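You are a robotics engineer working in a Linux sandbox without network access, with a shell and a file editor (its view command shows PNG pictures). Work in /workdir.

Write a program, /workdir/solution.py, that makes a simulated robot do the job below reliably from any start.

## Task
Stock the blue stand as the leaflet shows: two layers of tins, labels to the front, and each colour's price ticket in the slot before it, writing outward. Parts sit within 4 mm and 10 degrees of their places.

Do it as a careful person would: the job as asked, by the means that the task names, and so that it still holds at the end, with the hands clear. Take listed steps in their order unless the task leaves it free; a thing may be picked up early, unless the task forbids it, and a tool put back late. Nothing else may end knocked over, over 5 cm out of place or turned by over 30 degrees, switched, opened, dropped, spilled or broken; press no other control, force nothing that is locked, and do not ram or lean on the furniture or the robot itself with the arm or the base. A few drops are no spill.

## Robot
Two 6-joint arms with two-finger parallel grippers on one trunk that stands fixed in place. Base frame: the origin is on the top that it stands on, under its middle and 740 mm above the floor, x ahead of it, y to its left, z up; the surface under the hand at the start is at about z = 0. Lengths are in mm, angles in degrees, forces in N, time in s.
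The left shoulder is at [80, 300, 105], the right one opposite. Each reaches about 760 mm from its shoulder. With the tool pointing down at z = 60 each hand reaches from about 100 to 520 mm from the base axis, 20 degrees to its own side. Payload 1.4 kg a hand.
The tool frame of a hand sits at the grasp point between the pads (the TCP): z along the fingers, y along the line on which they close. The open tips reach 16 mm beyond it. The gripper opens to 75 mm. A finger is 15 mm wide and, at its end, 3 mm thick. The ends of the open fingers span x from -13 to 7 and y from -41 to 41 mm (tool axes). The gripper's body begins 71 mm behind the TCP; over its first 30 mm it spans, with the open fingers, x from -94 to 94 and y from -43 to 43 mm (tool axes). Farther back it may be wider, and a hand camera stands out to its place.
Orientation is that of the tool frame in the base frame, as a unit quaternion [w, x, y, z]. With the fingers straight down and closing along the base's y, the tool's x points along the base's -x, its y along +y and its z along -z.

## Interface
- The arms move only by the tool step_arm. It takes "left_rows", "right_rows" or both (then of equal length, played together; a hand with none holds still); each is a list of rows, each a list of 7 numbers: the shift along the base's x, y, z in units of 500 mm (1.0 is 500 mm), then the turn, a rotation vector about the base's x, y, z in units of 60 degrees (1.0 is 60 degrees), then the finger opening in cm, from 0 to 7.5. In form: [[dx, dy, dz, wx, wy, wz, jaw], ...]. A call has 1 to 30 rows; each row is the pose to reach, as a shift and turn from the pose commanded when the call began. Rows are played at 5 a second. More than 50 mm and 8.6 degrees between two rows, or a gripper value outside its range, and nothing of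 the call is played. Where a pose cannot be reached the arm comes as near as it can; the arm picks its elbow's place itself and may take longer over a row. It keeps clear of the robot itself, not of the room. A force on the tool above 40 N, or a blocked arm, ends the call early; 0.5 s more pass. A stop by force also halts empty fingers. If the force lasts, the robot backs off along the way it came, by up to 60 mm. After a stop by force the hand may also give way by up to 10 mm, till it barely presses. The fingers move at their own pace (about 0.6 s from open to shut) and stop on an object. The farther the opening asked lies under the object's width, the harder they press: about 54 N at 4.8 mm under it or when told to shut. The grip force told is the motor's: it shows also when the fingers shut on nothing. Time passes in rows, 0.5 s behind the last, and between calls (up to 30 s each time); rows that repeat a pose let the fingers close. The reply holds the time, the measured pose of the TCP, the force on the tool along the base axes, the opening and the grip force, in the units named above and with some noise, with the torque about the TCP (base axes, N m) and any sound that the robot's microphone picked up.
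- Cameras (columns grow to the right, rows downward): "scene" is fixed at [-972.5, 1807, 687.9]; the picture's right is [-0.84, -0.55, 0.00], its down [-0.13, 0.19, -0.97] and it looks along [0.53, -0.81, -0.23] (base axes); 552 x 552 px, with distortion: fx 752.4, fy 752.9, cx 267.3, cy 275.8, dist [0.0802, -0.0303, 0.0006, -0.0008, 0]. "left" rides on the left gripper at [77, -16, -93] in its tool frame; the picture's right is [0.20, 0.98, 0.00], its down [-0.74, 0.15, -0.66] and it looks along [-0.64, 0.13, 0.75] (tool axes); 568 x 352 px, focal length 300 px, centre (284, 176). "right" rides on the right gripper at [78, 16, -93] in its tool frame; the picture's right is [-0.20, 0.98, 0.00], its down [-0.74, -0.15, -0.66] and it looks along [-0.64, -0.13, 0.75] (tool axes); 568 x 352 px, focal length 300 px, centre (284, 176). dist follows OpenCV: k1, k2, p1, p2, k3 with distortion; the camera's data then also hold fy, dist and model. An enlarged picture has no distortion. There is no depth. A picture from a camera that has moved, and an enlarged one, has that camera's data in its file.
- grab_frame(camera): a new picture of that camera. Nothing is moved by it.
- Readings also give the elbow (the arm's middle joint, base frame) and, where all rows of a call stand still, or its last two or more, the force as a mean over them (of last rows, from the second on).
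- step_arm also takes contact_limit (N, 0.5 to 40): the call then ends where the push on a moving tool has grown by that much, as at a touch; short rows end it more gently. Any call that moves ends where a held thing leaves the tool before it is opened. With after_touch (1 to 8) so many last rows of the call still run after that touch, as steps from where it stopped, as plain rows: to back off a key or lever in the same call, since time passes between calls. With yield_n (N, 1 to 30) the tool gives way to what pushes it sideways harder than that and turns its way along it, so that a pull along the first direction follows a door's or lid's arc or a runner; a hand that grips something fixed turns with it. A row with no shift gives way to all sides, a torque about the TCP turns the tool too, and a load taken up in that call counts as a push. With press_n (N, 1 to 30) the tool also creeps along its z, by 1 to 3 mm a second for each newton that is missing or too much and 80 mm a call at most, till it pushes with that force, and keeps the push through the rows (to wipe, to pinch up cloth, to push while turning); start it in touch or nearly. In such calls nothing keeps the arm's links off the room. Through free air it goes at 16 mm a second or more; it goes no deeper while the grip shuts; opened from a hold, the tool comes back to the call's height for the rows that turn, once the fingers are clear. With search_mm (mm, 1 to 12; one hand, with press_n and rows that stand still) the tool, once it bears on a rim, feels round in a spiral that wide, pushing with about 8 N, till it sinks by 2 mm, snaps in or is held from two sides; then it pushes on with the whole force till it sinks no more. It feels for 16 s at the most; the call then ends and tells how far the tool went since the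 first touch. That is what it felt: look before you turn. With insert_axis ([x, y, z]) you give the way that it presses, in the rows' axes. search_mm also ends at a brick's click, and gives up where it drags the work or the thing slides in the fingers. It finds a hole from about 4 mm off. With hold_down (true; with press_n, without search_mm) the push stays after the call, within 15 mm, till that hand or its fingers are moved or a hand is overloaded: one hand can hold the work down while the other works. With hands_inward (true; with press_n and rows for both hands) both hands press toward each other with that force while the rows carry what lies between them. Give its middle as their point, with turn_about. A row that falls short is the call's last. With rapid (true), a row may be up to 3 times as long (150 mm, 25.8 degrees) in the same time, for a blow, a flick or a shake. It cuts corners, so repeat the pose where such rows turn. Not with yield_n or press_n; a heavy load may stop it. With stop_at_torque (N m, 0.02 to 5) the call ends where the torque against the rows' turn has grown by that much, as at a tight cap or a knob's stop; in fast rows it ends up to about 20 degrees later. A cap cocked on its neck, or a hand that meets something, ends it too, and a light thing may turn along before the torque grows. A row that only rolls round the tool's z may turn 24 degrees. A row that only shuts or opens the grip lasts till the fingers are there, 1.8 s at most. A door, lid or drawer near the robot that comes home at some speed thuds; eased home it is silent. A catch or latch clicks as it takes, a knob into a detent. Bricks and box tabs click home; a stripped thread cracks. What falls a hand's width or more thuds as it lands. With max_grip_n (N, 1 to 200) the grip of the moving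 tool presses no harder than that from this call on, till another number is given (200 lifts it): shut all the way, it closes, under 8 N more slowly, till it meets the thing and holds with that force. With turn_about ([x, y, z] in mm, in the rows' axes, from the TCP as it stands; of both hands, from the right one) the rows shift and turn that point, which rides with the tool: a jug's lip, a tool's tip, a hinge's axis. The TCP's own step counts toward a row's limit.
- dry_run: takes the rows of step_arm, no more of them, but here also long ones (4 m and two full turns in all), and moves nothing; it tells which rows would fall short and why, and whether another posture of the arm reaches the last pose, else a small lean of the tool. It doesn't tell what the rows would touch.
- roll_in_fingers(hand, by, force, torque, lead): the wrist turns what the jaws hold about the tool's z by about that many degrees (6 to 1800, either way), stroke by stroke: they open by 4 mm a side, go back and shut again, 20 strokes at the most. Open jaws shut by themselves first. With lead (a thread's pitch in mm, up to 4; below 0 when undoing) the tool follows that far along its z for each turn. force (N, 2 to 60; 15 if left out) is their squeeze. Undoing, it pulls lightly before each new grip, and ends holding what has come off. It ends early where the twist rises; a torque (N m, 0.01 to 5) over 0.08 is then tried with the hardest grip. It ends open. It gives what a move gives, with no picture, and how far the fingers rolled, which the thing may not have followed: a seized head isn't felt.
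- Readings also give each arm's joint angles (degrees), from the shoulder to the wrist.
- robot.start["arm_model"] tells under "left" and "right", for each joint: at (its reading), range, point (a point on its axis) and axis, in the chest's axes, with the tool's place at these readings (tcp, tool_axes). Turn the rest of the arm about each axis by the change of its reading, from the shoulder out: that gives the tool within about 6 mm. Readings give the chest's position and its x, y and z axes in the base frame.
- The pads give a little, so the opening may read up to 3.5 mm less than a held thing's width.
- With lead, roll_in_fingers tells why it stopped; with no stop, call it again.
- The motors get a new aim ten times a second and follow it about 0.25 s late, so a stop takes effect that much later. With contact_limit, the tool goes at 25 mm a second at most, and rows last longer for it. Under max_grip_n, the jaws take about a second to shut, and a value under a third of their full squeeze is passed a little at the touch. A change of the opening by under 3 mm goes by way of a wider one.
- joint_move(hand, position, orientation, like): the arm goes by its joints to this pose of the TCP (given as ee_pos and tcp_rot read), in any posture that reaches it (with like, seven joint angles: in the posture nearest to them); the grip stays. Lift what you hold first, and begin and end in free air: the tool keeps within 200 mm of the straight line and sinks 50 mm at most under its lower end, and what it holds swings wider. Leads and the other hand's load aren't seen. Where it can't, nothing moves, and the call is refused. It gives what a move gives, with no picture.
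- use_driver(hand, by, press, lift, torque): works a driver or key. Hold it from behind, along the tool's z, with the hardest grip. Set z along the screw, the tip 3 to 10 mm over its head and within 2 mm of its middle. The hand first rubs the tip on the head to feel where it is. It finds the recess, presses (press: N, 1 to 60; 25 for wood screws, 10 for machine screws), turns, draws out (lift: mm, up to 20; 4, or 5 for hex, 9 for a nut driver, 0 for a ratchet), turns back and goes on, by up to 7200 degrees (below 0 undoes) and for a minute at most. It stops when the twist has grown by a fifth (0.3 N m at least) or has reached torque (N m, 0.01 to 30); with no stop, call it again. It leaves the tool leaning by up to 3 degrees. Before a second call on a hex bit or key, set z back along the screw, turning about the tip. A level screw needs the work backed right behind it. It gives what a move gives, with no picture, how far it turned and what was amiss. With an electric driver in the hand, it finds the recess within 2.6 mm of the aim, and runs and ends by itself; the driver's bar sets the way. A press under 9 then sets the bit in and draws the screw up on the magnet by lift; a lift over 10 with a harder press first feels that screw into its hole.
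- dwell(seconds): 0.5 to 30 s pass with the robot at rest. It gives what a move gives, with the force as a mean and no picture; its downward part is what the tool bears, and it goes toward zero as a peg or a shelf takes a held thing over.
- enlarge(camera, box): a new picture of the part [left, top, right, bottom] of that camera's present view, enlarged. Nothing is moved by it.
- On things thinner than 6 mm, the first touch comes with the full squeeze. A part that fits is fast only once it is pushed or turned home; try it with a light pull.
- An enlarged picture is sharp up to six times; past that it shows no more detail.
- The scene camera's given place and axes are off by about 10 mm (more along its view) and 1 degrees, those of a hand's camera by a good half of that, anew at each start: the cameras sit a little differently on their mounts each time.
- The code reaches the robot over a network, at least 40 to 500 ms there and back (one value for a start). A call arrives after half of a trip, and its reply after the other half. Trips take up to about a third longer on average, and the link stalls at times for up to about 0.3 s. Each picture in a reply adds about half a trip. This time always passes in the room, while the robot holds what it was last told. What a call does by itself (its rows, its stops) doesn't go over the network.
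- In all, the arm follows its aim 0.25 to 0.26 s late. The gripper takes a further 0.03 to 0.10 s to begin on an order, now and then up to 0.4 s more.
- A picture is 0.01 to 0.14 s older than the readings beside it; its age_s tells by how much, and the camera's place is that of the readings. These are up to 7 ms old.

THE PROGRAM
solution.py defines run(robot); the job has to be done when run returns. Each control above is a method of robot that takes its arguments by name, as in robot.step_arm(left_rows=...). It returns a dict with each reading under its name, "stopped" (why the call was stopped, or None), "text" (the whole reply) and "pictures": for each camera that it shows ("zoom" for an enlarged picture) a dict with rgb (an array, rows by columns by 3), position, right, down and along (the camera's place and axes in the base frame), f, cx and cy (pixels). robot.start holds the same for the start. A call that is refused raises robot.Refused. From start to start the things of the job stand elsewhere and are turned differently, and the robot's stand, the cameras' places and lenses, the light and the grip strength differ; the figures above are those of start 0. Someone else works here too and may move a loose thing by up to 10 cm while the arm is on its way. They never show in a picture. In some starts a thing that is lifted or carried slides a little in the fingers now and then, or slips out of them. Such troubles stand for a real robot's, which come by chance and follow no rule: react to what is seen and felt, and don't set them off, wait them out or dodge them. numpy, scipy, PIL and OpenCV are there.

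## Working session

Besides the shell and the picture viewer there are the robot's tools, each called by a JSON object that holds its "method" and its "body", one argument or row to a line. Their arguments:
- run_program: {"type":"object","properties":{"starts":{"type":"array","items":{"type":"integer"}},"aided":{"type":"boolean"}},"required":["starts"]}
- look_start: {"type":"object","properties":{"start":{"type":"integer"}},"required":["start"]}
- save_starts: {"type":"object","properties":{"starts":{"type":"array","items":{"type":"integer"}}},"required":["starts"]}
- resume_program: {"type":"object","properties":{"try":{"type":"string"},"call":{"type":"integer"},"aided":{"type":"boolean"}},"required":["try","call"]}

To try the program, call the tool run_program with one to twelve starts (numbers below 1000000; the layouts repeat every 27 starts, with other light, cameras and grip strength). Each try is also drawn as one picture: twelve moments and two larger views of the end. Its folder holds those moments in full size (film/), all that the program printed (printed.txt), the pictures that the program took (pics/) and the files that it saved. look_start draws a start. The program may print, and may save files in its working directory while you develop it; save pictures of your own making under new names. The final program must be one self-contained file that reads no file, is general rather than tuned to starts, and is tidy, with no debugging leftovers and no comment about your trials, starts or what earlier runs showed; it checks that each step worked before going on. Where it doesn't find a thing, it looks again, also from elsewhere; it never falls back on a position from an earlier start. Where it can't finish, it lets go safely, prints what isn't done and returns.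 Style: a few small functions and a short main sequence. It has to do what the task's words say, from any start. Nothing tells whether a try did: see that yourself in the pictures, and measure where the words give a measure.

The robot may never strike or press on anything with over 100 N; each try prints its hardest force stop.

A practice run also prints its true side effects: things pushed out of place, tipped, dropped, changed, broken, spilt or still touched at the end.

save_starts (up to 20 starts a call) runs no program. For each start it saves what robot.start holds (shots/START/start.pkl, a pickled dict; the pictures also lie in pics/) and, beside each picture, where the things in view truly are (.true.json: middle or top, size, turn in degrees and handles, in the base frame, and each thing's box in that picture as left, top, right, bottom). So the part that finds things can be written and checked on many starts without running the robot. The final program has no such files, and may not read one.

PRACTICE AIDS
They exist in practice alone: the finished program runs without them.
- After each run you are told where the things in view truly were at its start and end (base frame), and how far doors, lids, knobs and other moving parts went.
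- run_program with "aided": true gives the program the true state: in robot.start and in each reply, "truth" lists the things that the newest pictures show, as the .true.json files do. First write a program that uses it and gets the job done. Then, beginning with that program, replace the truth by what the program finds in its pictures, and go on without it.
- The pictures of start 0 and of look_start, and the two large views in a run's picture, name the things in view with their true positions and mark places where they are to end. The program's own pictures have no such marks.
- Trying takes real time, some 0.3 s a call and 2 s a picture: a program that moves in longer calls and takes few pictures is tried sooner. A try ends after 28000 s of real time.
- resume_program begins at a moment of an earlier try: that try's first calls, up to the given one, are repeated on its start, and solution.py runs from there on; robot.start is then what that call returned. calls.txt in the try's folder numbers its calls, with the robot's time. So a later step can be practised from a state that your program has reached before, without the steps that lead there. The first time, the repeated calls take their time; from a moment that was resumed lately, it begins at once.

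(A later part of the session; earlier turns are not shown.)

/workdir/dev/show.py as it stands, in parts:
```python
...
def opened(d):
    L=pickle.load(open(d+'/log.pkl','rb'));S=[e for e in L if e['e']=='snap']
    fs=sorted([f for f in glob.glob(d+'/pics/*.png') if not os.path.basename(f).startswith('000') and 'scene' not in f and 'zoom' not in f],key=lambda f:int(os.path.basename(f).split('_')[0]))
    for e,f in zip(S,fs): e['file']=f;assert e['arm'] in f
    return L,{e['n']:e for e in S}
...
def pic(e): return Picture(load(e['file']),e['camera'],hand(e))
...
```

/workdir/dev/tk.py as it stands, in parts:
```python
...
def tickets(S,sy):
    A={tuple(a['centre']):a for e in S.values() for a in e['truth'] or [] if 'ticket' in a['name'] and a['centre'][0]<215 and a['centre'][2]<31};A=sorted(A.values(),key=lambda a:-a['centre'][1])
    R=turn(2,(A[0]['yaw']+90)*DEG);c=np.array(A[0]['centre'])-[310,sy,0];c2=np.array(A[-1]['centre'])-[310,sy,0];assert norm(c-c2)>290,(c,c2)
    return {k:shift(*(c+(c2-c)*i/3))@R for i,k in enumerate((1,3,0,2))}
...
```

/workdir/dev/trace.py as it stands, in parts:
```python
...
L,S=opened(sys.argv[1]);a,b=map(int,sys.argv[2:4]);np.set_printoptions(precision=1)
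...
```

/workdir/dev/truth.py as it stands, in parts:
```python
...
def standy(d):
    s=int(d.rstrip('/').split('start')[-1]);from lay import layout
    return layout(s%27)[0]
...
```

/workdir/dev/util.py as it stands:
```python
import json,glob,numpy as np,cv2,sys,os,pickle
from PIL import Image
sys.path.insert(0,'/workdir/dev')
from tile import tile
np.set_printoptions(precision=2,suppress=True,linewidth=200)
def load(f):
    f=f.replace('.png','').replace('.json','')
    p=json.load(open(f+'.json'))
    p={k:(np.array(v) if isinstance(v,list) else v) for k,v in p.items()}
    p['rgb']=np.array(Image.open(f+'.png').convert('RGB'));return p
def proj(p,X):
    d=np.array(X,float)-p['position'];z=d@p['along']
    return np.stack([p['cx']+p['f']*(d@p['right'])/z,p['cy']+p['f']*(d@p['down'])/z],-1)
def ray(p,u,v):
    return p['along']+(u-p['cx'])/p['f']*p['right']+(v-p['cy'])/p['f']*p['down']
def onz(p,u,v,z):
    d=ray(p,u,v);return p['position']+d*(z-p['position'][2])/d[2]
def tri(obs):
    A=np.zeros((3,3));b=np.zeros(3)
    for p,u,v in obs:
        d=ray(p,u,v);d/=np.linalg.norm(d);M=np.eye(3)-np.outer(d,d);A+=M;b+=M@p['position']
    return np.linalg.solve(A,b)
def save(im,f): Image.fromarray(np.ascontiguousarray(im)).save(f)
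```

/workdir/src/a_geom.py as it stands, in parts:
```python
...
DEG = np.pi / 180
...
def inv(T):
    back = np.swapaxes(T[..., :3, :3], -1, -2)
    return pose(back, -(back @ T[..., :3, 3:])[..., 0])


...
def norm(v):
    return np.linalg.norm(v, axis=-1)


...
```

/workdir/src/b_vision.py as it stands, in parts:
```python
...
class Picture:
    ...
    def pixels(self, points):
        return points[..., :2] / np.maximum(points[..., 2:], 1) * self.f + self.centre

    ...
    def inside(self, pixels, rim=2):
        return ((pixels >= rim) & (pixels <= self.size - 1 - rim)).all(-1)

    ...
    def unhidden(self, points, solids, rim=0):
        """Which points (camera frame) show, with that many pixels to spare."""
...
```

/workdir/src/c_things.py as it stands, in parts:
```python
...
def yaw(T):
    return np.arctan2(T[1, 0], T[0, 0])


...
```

View /workdir/start0/pics/000_scene.png

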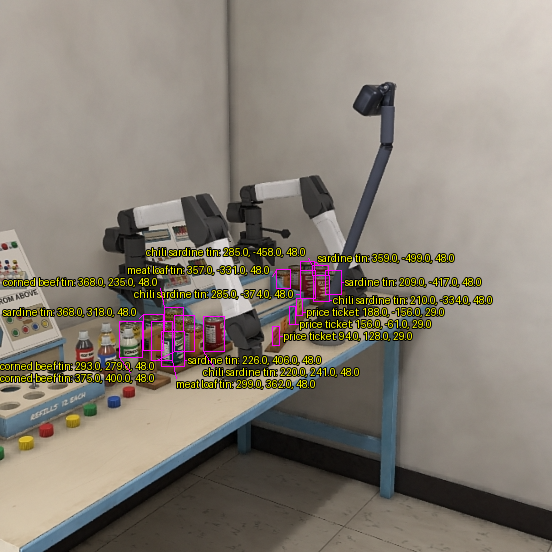

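```bash
cd /workdir && ls runs runs/014_start0 runs/014_start0/film && cat dev/show.py dev/tk.py dev/fake.py dev/tile.py dev/lay.py && head -70 runs/014_start0/say.txt
```

```text
runs:
002_start1
004_start10
004_start4
005_start4
006_start4
007_start4
008_start13
008_start23
008_start4
009_start0
009_start14
009_start16
009_start18
009_start2
009_start21
009_start24
009_start25
009_start3
009_start34
009_start6
009_start9
010_start0
010_start2
010_start9
011_start0
011_start14
011_start2
011_start3
012_start0
013_start0
014_start0
014_start10
014_start13
014_start2
014_start3
014_start4
014_start6
014_start9

runs/014_start0:
calls.txt
film
film.png
log.pkl
pics
printed.txt
say.txt
solution.py

runs/014_start0/film:
00_0s.png
01_39s.png
02_88s.png
03_139s.png
04_212s.png
05_303s.png
06_466s.png
07_652s.png
08_807s.png
09_945s.png
10_1163s.png
11_1340s.png
# python3 dev/show.py rundir out.png cols scale n n n ...   (n = call numbers of snaps); overlays the fits
from lib import *
def opened(d):
    L=pickle.load(open(d+'/log.pkl','rb'));S=[e for e in L if e['e']=='snap']
    fs=sorted([f for f in glob.glob(d+'/pics/*.png') if not os.path.basename(f).startswith('000') and 'scene' not in f and 'zoom' not in f],key=lambda f:int(os.path.basename(f).split('_')[0]))
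    for e,f in zip(S,fs): e['file']=f;assert e['arm'] in f
    return L,{e['n']:e for e in S}
def hand(e):
    a=Arm.__new__(Arm);a.gap=e['gap'];return placed(inv(e['mount']),a.hand_solids())
def pic(e): return Picture(load(e['file']),e['camera'],hand(e))
def shown(L,e,k=2,fits=True):
    p=pic(e);im=cv2.resize(p.rgb.clip(0,255).astype(np.uint8),None,fx=k,fy=k,interpolation=cv2.INTER_CUBIC);M=inv(p.camera)
    if fits:
        if e['sight'] is not None: draw(p,M,stand_edges(p,M,p.hand),None,k,im)
        for f in L:
            if f['e']=='fit' and f['n']==e['n']:
                t=globals()[f['shape']](f['kind'],f['pose']);M=inv(p.camera)@t.pose;E=t.edges(p,M);draw(p,M,E,np.full(len(E),f['ok']),k,im)
    cv2.putText(im,'%d %s'%(e['n'],e['arm']),(5,25),0,.8,(255,255,0),2);return im
if __name__=='__main__':
    L,S=opened(sys.argv[1]);c=int(sys.argv[3]);k=float(sys.argv[4]);ims=[]
    for n in sys.argv[5:]:
        e=S[min(S,key=lambda m:abs(m-abs(int(n))))];ims.append(cv2.resize(shown(L,e,2,int(n)>0),None,fx=k/2,fy=k/2,interpolation=cv2.INTER_AREA))
    ims+=[0*ims[0]]*(-len(ims)%c);save(np.vstack([np.hstack(ims[i:i+c]) for i in range(0,len(ims),c)]),sys.argv[2])
from truth import *
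def tickets(S,sy):
    A={tuple(a['centre']):a for e in S.values() for a in e['truth'] or [] if 'ticket' in a['name'] and a['centre'][0]<215 and a['centre'][2]<31};A=sorted(A.values(),key=lambda a:-a['centre'][1])
    R=turn(2,(A[0]['yaw']+90)*DEG);c=np.array(A[0]['centre'])-[310,sy,0];c2=np.array(A[-1]['centre'])-[310,sy,0];assert norm(c-c2)>290,(c,c2)
    return {k:shift(*(c+(c2-c)*i/3))@R for i,k in enumerate((1,3,0,2))}
if __name__=='__main__':
  np.set_printoptions(precision=2);V=[[] for k in range(5)];INK=[]
  for d in glob.glob('runs/014_start*'):
    L,S=opened(d);TT=tickets(S,standy(d))
    for n,e in S.items():
        if n>90 or n<20: continue
        e['camera']=shift(-.4,0,1.1)@e['camera'];p=None
        for k,T in TT.items():
            M=inv(e['camera'])@T;eye=inv(M)[:3,3]
            if norm(eye)>400 or abs(eye[0])<.25*norm(eye): continue
            p=p or pic(e);P=apply(M,grid([0],np.arange(-26,27,1.),np.arange(-2,18,1.)))
            if not p.unhidden(P,p.hand,5).all(): continue
            c=sample(p.rgb,p.pixels(P));h=cv2.cvtColor(np.percentile(c,65,axis=0).astype(np.float32)[None,None],cv2.COLOR_RGB2HSV)[0,0];V[k].append(h);g=np.log(c.sum(1)+20);INK.append((eye[0]<0,g.std(),norm(eye),abs(eye[0])/norm(eye)))
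            c=sample(p.rgb,p.pixels(apply(M,grid([-7,7],np.arange(-26,27,1.),[-11]))));V[4].append(cv2.cvtColor(np.median(c,0)[None,None],cv2.COLOR_RGB2HSV)[0,0])
  for k in range(5):
    v=np.array(V[k]);v[:,0]=(v[:,0]+90)%360-90;print(k,len(v),np.percentile(v,[3,50,97],axis=0).T.tolist().__class__ and np.percentile(v,[3,50,97],axis=0).T.ravel())
  I=np.array(INK)
  for f in (0,1): print(f,(I[:,0]==f).sum(),np.percentile(I[I[:,0]==f,1],[0,5,50,95,100]))
# planner test without pictures: python3 dev/fake.py starts...
from lay import *
TR=[(0,-84,-370,-35),(0,64,-454,-22),(1,-82,-287,-28),(1,-8,-328,-23),(1,-9,-412,69),(2,-84,-452,-21),(3,66,-286,33),(3,66,-370,50)]
TL=[(0,-59,445,22),(0,84,359,59),(1,-65,280,45),(2,84,275,-61),(2,9,319,-9),(2,89,441,4),(3,14,402,-17),(3,-62,364,14)]
def full(s):
    sy,T=layout(s);out=[]
    for tp,sg in ((TR,-1),(TL,1)):
        tp=np.array(tp,float);A=[t for t in T if t.pose[1,3]*sg>0];z=np.array([complex(*t.pose[:2,3]) for t in A]);w=tp[:,1]+1j*tp[:,2];best=None
        for a in np.arange(-15,16,1.):
            r=np.exp(1j*a*DEG)
            for i in np.nonzero(tp[:,0]==A[0].kind)[0]:
                p=(w-w[i])*r+z[0];e=sum(abs(p[tp[:,0]==t.kind]-zz).min() for t,zz in zip(A,z))
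                if best is None or e<best[0]: best=e,p,a
        out+=[Tin(int(k),shift(p.real,p.imag,47.75)@turn(2,(y+best[2])*DEG)) for (k,_,_,y),p in zip(tp,best[1])]
    return sy,out
class R: pass
def make(s,seed=0):
    rg=np.random.default_rng(s+100*seed);sy,tins=full(s);rb=R();rb.start=pickle.load(open(f'shots/{s}/start.pkl','rb'));job=Job(rb);job.things=tins;st=dict(rows=0,ops=[],minc=99)
    for arm in job.arms:
        arm.params=USUAL.copy();arm.params[:2]=-5+rg.normal()*10,-sy-50+rg.normal()*7;arm.params[9:12]=rg.normal(size=3)*2.5*DEG;arm.sights=[1];arm.reading=arm.aim=PARKED
        def play(aims,arm=arm,**o):
            T=links(arm.nominal,np.vstack([arm.aim,aims]))[-1];d=to_vector(inv(T[:-1])@T[1:]);assert norm(d[:,:3]).max()<50 and norm(d[:,3:]).max()<8.6*DEG and len(aims)<=30,(norm(d[:,:3]).max(),norm(d[:,3:]).max()/DEG,len(aims))
            arm.reading=arm.aim=aims[-1];st['rows']+=len(aims)+4;arm.gap=max(arm.jaw,53 if not hasattr(job,'cur') else job.cur.WIDTH)
            if arm.held: arm.held.pose=arm.tool@inv(arm.hold)
        arm.play=play;arm.snap=lambda things:type('P',(),dict(hand=[],camera=np.eye(4)))
    job.discover=lambda *a:None;job.locate=lambda *a:None
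    take=job.take
    def tk(arm,thing,hold):
        job.cur=thing;st['ops'].append('%s%s%d'%('grYO'[thing.kind],arm.name[0].upper(),round(np.arcsin(hold[:3,0]@[0,0,-1])/DEG)));return take(arm,thing,hold)
    job.take=tk
    return job,st,sy
Thing.fit=lambda *a:True
if __name__=='__main__':
  for s in map(int,sys.argv[1:]):
    job,st,sy=make(s);t0=time.time()
    try:
        middle=np.mean([arm.base[1,3] for arm in job.arms]);columns=sorted(range(8),key=lambda k:-abs((3.5-k)*PITCH-middle))
        for z in LEVELS[1:]:
            places=[shift(0,(3.5-k)*PITCH,z) for k in columns]
            for i,k in enumerate(columns): job.fill(Tin,k//2,places[i],places[i+1:]);st['ops'][-1]+=','
        r='ok'
    except Trouble as e: r='FAIL %s col %d z %d'%(e,k,z)
    print(s,sy,r,len(st['ops']),'%ds cpu %ds'%(st['rows']/5,time.time()-t0),' '.join(st['ops']),flush=True)
import sys,numpy as np,cv2
from PIL import Image
def tile(files,out,cols=3,scale=1.0,label=True,rot=False):
    ims=[np.array(Image.open(f).convert('RGB')) if isinstance(f,str) else f for f in files]
    if rot: ims=[i[::-1,::-1] for i in ims]
    ims=[cv2.resize(i,None,fx=scale,fy=scale,interpolation=cv2.INTER_AREA if scale<1 else cv2.INTER_CUBIC) for i in ims]
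    h=max(i.shape[0] for i in ims); w=max(i.shape[1] for i in ims)
    rows=(len(ims)+cols-1)//cols
    M=np.zeros((rows*h,cols*w,3),np.uint8)
    for k,i in enumerate(ims):
        if i.ndim==2: i=np.dstack([i]*3)
        i=np.ascontiguousarray(i)
        if label: cv2.putText(i,files[k].split('/')[-1][:-4] if isinstance(files[k],str) else str(k),(3,14),0,.5,(255,0,255),1)
        M[k//cols*h:k//cols*h+i.shape[0],k%cols*w:k%cols*w+i.shape[1]]=i
    Image.fromarray(M).save(out)
if __name__=='__main__':
    tile(sys.argv[4:],sys.argv[1],int(sys.argv[2]),abs(float(sys.argv[3])),rot=sys.argv[3].startswith('-'))
from lib import *
# complete layouts (stand frame) from the saved truths
STANDY={}
def layout(s):
    T={}
    for f in glob.glob(f'shots/{s}/pics/*.true.json'):
        t=json.load(open(f));t=t['things'] if isinstance(t,dict) else t
        for a in t: T[tuple(a['centre'])]=a
    tin=[a for a in T.values() if 'tin' in a['name']];ymin=min(a['centre'][1] for a in tin);sy=round((ymin+455)/50)*50
    out=[Tin(KIND[a['name']],shift(a['centre'][0]-310,a['centre'][1]-sy,47.75)@turn(2,(a['yaw']+90)*DEG)) for a in tin]
    return sy,out
if __name__=='__main__':
    for s in [0,2,3,5,12,14]:
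        sy,T=layout(s);print(s,sy,[(t.kind,*t.pose[:2,3].astype(int).tolist(),round(yaw(t.pose)/DEG)) for t in sorted(T,key=lambda t:(t.pose[1,3]>0,t.kind,yaw(t.pose)))])
  69  25 survey left 9 sights [1, 1, 2, 2] [-255.2  353.9  100.8] [-0.4 -0.1 -1.1  0.7 -4.1] [-1.5  5.  -4. ]
  81  29 survey left 11 sights [2, 1, 3, 2] [-255.6  354.1  102.4] [-0.3 -0.1 -1.1  0.7 -4.1] [-1.4  5.  -3.7]
 148  53 survey right 9 sights [3, 2, 3, 4] [-244.  -244.7  103.2] [-0.4  0.1  1.3  1.1 -5.1] [-4.5  0.7 -0.4]
 215  73 survey right 12 sights [3, 3, 4, 4] [-243.1 -244.9  103.4] [-0.4  0.1  1.3  1.1 -5.1] [-4.6  0.6 -0.4]
 236  80 take l Tin orange (-10.3 411.2 46.6 y-16.5 t0.2) tilt 20 True gap 52.6
 240  82    hold [-1.6 -1.5  0.9  0.2 -0.1 -1.3] [133.    0.7] touch [0.1 0.1 0.3]
 244  85    hold [-0.3  0.   0.3  0.1  0.  -1.2] [131.    0.7] touch [-0.3 -0.5  0.2]
 255  93    left at (0.6 82.2 59.0 y1.1 t0.4) [124.    0.8] not home 
 278 104 take r Tin orange (0.6 82.2 59.0 y1.1 t0.4) tilt 20 True gap 52.4
 281 106    hold [-0.5 -1.6  1.3  0.  -0.4 -0.9] [127.    0.7] touch [ 0.1  0.5 -0.1]
 285 108    hold [ 0.1  0.1 -0.1  0.   0.1  0.1] [142.    0.8] touch [0.1 0.5 0.2]
 297 117    left at (0.9 -194.3 59.4 y0.5 t0.3) [129.    0.8] OK 
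 313 123 take l Tin orange (-87.1 375.2 46.7 y14.3 t0.3) tilt 36 True gap 52.9
 319 125    hold [-1.4 -0.5  0.4 -0.  -0.2 -0.6] [125.    0.8] touch [0. 0. 0.]
 324 129    hold [-0.5  0.5  0.1  0.2 -0.1  0.1] [127.    0.8] touch [-0.2 -0.2  0.2]
 336 138    left at (1.2 -139.3 59.9 y0.2 t0.1) [90.   0.6] OK 
 361 148 take r Tin green (50.0 -450.3 44.8 y-19.8 t0.2) tilt 20 True gap 52.4
 368 150    hold [-1.8  1.3  1.3 -0.1 -0.2 -0.9] [195.    0.8] touch [0.  0.  0.2]
 372 153    hold [ 0.5 -1.7 -0.3 -0.9 -0.2 -0.1] [152.    0.7] touch [-0.8  1.1 -0.1]
 381 159    left at (-0.7 84.7 58.8 y81.0 t0.1) [151.    0.8] not home 
 398 166 take l Tin green (-0.7 84.7 58.8 y81.0 t0.1) tilt 20 True gap 52.7
 403 168    hold [-1.6 -0.6  1.5  0.2 -0.1 -0.6] [180.    0.8] touch [-0.2 -0.1  0.1]
 407 171    hold [ 0.1 -0.2 -0.2  0.1 -0.   0. ] [188.    0.8] touch [-0.3 -0.5 -0. ]
 419 180    left at (2.3 193.5 59.2 y0.7 t0.3) [155.    0.8] OK 
 435 185 take l Tin yellow (-16.0 328.0 46.9 y-9.5 t0.4) tilt 28 True gap 52.9
 439 187    hold [-0.6 -1.1 -0.5 -0.3 -0.4  0.6] [142.    0.7] touch [ 0.1  0.6 -0. ]
 443 190    hold [ 0.5 -1.6  0.  -1.  -0.4  0.6] [116.    0.5] touch [-0.7  0.2  0.2]
 451 195    left at (0.8 -79.4 59.9 y-1.1 t0.1) [119.    0.7] not home 
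 473 204 take r Tin yellow (0.8 -79.4 59.9 y-1.1 t0.1) tilt 20 True gap 52.8
 475 206    hold [ 1.  -0.8  1.   0.4 -0.2 -0.1] [163.    0.7] touch [ 0.2 -0.4 -0.2]
 480 209    hold [ 0.1  0.1 -0.2 -0.2 -0.1 -0.3] [144.    0.6] touch [-0.4 -0.1 -0. ]
 492 218    left at (-0.9 -83.1 59.4 y1.2 t0.3) [66.   0.6] OK 
 510 225 take l Tin green (-82.9 456.7 46.2 y25.4 t0.2) tilt 0 True gap 53.0
 515 227    hold [-1.4 -0.7  2.4  0.3 -0.2 -1.3] [153.    0.8] touch [-0.1  0.4 -0.1]
 518 229    hold [-0.   0.   0.   0.  -0.1 -0.3] [143.    0.8] touch [-0.1  0.1  0. ]
 529 238    left at (1.7 138.0 59.3 y0.5 t0.2) [93.   0.6] OK 
 552 248 take r Tin yellow (-100.6 -451.5 45.6 y-20.0 t0.1) tilt 0 True gap 52.7
 557 250    hold [ 2.2  1.8 -0.5  0.2  0.5 -0.9] [145.    0.7] touch [ 0.4 -0.5  0. ]
 563 254    hold [-0.  -0.1  0.1 -0.1 -0.  -0.3] [143.    0.7] touch [ 0.4  0.1 -0.1]
 575 263    left at (-1.4 -27.1 58.6 y1.2 t0.7) [91.   0.6] OK 
 590 270 take r Tin red (-25.0 -409.2 46.6 y69.6 t0.4) tilt 0 True gap 53.0
 595 272    hold [-0.5 -1.2  0.7  0.7  0.3  0.2] [180.    0.8] touch [ 0.5 -0.1 -0.1]
 600 275    hold [ 0.   0.  -0.   0.  -0.1  0.1] [177.    0.8] touch [-0.1  0.4  0.1]
 608 281    left at (-2.8 84.8 61.0 y-5.6 t0.4) [102.    0.7] not home 
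 629 290 take l Tin red (-2.8 84.8 61.0 y-5.6 t0.4) tilt 20 True gap 53.0
 632 292    hold [-1.9  0.7  0.3 -0.1 -0.6 10.7] [168.    0.7] touch [0.3 0.4 0.1]
 636 294    hold [ 0.2 -1.4  0.1 -1.3 -0.1  0.1] [125.    0.5] touch [ 0.5  0.5 -0. ]
 645 301    left at (0.4 83.3 59.2 y-9.9 t0.2) [76.   0.6] not home 
 656 304 take r Tin red (0.4 83.3 59.2 y-9.9 t0.2) tilt 20 False gap 74.4
 670 309 take r Tin red (-24.9 -323.8 46.6 y-21.5 t0.4) tilt 20 True gap 52.7
 674 311    hold [ 1.1 -0.5  0.5 -0.3 -0.4 -0.1] [157.    0.7] touch [ 0.4 -0.6  0.2]
 679 315    hold [-0.  0. -0.  0.  0.  0.] [83.   0.4] touch [ 0.1 -0.2  0. ]
 690 323    left at (-1.5 27.1 59.8 y-2.7 t0.1) [80.   0.7] OK 
 707 331 take r Tin orange (48.2 -280.6 46.1 y32.8 t0.4) tilt 20 True gap 52.8
 710 333    hold [ 1.3 -0.3  1.1 -0.2 -0.1  0.8] [151.    0.8] touch [ 0.  -0.7 -0.2]
 714 336    hold [-0.1 -0.1  0.1 -0.1 -0.   0.1] [144.    0.8] touch [-0.4  0.4 -0.3]
 724 343    left at (0.3 -193.8 146.3 y1.2 t0.2) [125.    0.8] OK 
 738 350 take r Tin orange (49.4 -367.1 45.5 y49.9 t0.2) tilt 20 True gap 53.1
 744 352    hold [-0.9 -0.6  1.4 -0.  -0.2  0.6] [181.    0.8] touch [0. 0. 0.]
 747 354    hold [ 0.  -0.  -0.   0.  -0.   0.1] [176.    0.8] touch [0. 0. 0.]
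 759 363    left at (50.4 -368.3 46.9 y-60.0 t0.2) [148.    0.8] not home 
 774 369 take r Tin orange (50.4 -368.3 46.9 y-60.0 t0.2) tilt 20 True gap 52.8
 779 371    hold [ 1.  -0.6  1.1 -0.1  0.  -0.1] [145.    0.7] touch [-0.  -0.3  0.1]
 782 373    hold [-0.1 -0.2  0.2  0.1 -0.1 -0.1] [149.    0.7] touch [-0.5 -0.1 -0. ]
 791 379    left at (-4.2 -139.0 148.3 y4.6 t0.6) [83.   0.6] not home 
 803 384 take r Tin orange (-4.2 -139.0 148.3 y4.6 t0.6) tilt 28 True gap 53.3
 804 386    hold [ 1.6  2.3 -0.8  0.1 -1.1 -5.4] [138.    0.7] touch [-0.2  0.   0. ]
 808 389    hold [0. 0. 0. 0. 0. 0.] [69.   0.3] touch [-0.5 -0.  -0. ]
 820 398    left at (-2.7 -138.7 147.7 y5.6 t0.4) [78.   0.6] not home 
 833 405 take r Tin orange (-2.7 -138.7 147.7 y5.6 t0.4) tilt 20 True gap 53.1
```

View /workdir/runs/014_start0/film.png

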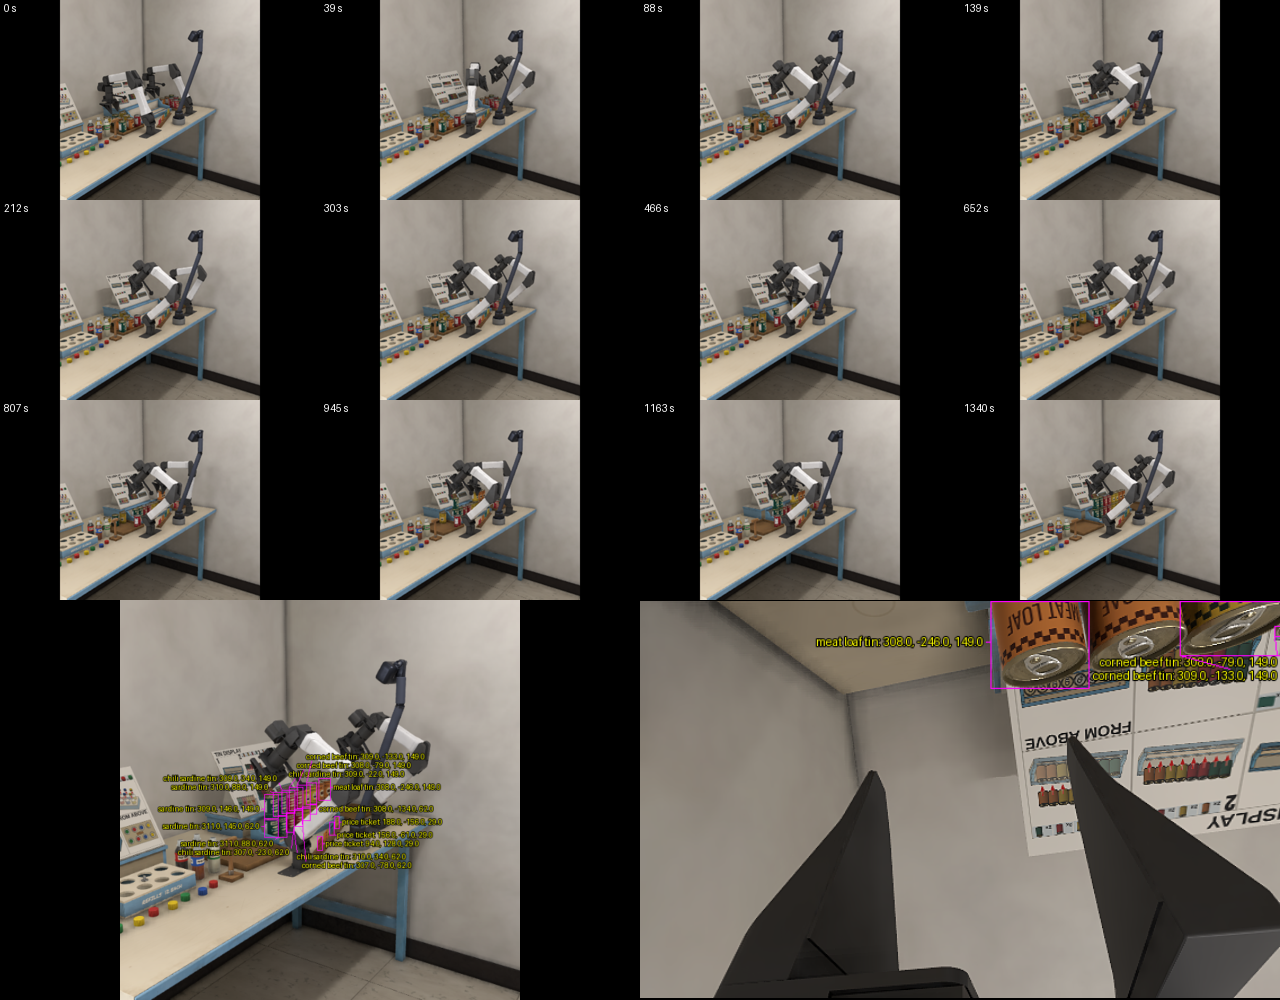

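```bash
cd /workdir && cat dev/truth.py dev/lib.py dev/trace.py && python3 - <<'E'
import sys; sys.path.insert(0,'dev')
from tk import *
d='runs/014_start0';L,S=opened(d);TT=tickets(S,standy(d))
print({k:(T[:3,3],yaw(T)/DEG) for k,T in TT.items()})
for n,e in S.items():
    if n>90: break
    p=pic(e);M=inv(e['camera'])
    print(n,e['arm'],[(k,int(norm((M@T)[:3,3])),bool(p.unhidden((M@T)[None,:3,3],p.hand)[0])) for k,T in TT.items() if p.unhidden((M@T)[None,:3,3],p.hand)[0]])
E
```

```text
from show import *
def standy(d):
    s=int(d.rstrip('/').split('start')[-1]);from lay import layout
    return layout(s%27)[0]
def truths(e,sy):
    return [(KIND[a['name']],shift(a['centre'][0]-310,a['centre'][1]-sy,a['centre'][2])@turn(2,(a['yaw']+90)*DEG),a) for a in e['truth'] or [] if a['name'] in KIND]
def matched(dirs):
    out=[]
    for d in dirs:
        L,S=opened(d);sy=standy(d)
        for f in L:
            if f['e']=='fit' and f['shape']=='Tin':
                e=S[f['n']];c=[T for k,T,a in truths(e,sy) if k==f['kind'] and norm((T-f['pose'])[:3,3])<15]
                if c:
                    T=c[0].copy()
                    if not f['held']: T[2,3]=LEVELS[abs(LEVELS-T[2,3]).argmin()]
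                    out.append((d,e,f,T))
    return out
def stats(R):
    np.set_printoptions(precision=1)
    for name,sel in (('tray near',lambda e,f,T:not f['held'] and T[2,3]<50 and norm((e['camera']-T)[:3,3])<220),('tray far',lambda e,f,T:not f['held'] and T[2,3]<50 and norm((e['camera']-T)[:3,3])>=220),('l1',lambda e,f,T:not f['held'] and 50<T[2,3]<70),('l2',lambda e,f,T:not f['held'] and T[2,3]>100),('held low',lambda e,f,T:f['held'] and T[2,3]<100),('held high',lambda e,f,T:f['held'] and T[2,3]>100)):
      for arm in ('left','right'):
        A=[(e,f,T) for d,e,f,T in R if sel(e,f,T) and e['arm']==arm];ok=[a for a in A if a[1]['ok']]
        if len(ok)<3: continue
        E=np.array([np.r_[(f['pose']-T)[:3,3],((yaw(f['pose'])-yaw(T))/DEG+180)%360-180,((f['pose']-T)[:3,3]@(T-e['camera'])[:3,3])/norm((T-e['camera'])[:3,3])] for e,f,T in ok])
        print('%-10s %-5s %3d/%3d'%(name,arm,len(ok),len(A)),'mean',E.mean(0),'sd',E.std(0),'max',abs(E).max(0),'q %.2f'%np.mean([f['q'][1] for e,f,T in ok]))
    for k in range(4): print(k,np.round([g([((yaw(f['pose'])-yaw(T))/DEG+180)%360-180 for d,e,f,T in R if f['ok'] and f['kind']==k and f['held']==h] or [0]) for h in (0,1) for g in (np.mean,np.std)],1),end='; ')
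    print()
if __name__=='__main__': stats(matched(sys.argv[1:]))
import sys;sys.path.insert(0,'/workdir/dev')
from util import *
import time
for f in sorted(glob.glob('/workdir/src/[a-z]_*.py')): exec(compile(open(f).read(),f,'exec'))
def fingers(gap):
    v = np.vstack([box((-11, 0, 15), (5, 3, 16)), box((-88, 0, -80), (14, 22, -62))]) + [0, gap / 2, 0]
    return [v, v * [1, -1, 1]]
BASE={'left':shift(60,300,105),'right':shift(60,-300,105)}
def draw(pic,M,edges,ok=None,k=2,im=None):
    if im is None: im=cv2.resize(pic.rgb.clip(0,255).astype(np.uint8),None,fx=k,fy=k,interpolation=cv2.INTER_CUBIC)
    for i,u in enumerate(pic.pixels(apply(M,edges[:,:3]))):
        if abs(u).max()<3000: cv2.circle(im,tuple(np.round(((u+.5)*k-.5)*8).astype(int)),8,(0,255,0) if ok is None or len(ok)!=len(edges) or ok[i] else (255,0,0),-1,cv2.LINE_AA,3)
    return im
KIND={'sardine tin':0,'chili sardine tin':1,'corned beef tin':2,'meat loaf tin':3}
def things(L):
    T={}
    for e in L:
        t=e['truth'];t=t['things'] if isinstance(t,dict) else t
        for a in t or []: T[tuple(a['centre'])]=a
    return list(T.values())
def cam_of(e,x):
    k=4+12*(e['arm']=='right');mt=e['mount']@from_vector(x[k+6:k+12]);S=shift(*x[:3])@turn(2,x[3])
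    C=S@inv(e['M']) if 'M' in e else links(BASE[e['arm']],e['q']+x[k:k+6])[-1]@mt
    return C,mt
# python3 dev/trace.py rundir from to
from show import *
L,S=opened(sys.argv[1]);a,b=map(int,sys.argv[2:4]);np.set_printoptions(precision=1)
def br(T): return '(%.1f %.1f %.1f | %.1f %.1f y%.1f)'%(*T[:3,3],T[0,2]/DEG,T[1,2]/DEG,yaw(T)/DEG)
for e in L:
    if not a<=e['n']<=b: continue
    if e['e']=='play':
        o=e['o'];s=e['arm'];print(e['n'],'play',len(e['aims']),'tool',e['tool'][:3,3],'lag',(e['aims'][-1]-e['reading'])/DEG,'F',np.array(o[s+'_ft_force']),'gap',o[s+'_finger_gap'],o[s+'_gripper_force'])
    if e['e']=='snap': print(e['n'],'snap',e['tool'][:3,3],'sight' if e['sight'] else '-')
    if e['e']=='fit': print(e['n'],'  fit',e['kind'],br(e['prior']),'->',br(e['pose']),e['ok'],np.round(e['q'],2))
{1: (array([-216.,  178.,   29.]), np.float64(18.0)), 3: (array([-184.67,   83.33,   29.  ]), np.float64(18.0)), 0: (array([-153.33,  -11.33,   29.  ]), np.float64(18.0)), 2: (array([-122., -106.,   29.]), np.float64(18.0))}
7 left [(0, 320, True), (2, 385, True)]
9 left []
12 left [(2, 336, True)]
14 left []
16 left []
18 left []
20 left [(2, 436, True)]
23 left []
25 left []
27 left [(1, 378, True), (3, 403, True)]
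29 left []
33 right [(0, 366, True), (2, 376, True)]
35 right [(0, 270, True), (2, 262, True)]
38 right [(1, 470, True)]
40 right [(1, 515, True)]
44 right [(2, 405, True)]
46 right []
48 right []
50 right []
53 right [(0, 485, True), (2, 417, True)]
56 right []
58 right []
60 right []
63 right []
66 right []
69 right []
71 right []
73 right []
77 left []
82 left []
85 left []
```

```bash
cd /workdir && cat > dev/w1.py <<'E'
from tk import *
out=[]
for d in sorted(glob.glob('runs/014_start*')):
    L,S=opened(d);TT=tickets(S,standy(d))
    for n,e in S.items():
        if n>150: break
        M=inv(e['camera']);p=None
        for k,T in TT.items():
            c=(M@T)[None,:3,3]
            if norm(c)<260 and c[0,2]>30:
                p=p or pic(e)
                if p.unhidden(c,p.hand,30)[0] and p.inside(p.pixels(c),50)[0]: out.append((float(norm(c)[0]),d,n,k,p,p.pixels(c)[0]))
out.sort(key=lambda a:a[0]);print(len(out),[(int(a[0]),a[1][-3:],a[2],a[3]) for a in out[:20]])
ims=[]
for a in out[:12]:
    im=cv2.getRectSubPix(a[4].rgb.clip(0,255).astype(np.uint8),(200,150),tuple(map(float,a[5])));ims.append(cv2.resize(im[::-1,::-1],None,fx=2,fy=2,interpolation=cv2.INTER_CUBIC))
ims+=[0*ims[0]]*(-len(ims)%4)
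save(np.vstack([np.hstack(ims[i:i+4]) for i in range(0,len(ims),4)]),'pics/w1.png')
E
export OMP_NUM_THREADS=1; python3 dev/w1.py
```

```text
2 [(225, 'rt2', 11, 1), (254, 'rt9', 143, 2)]
```

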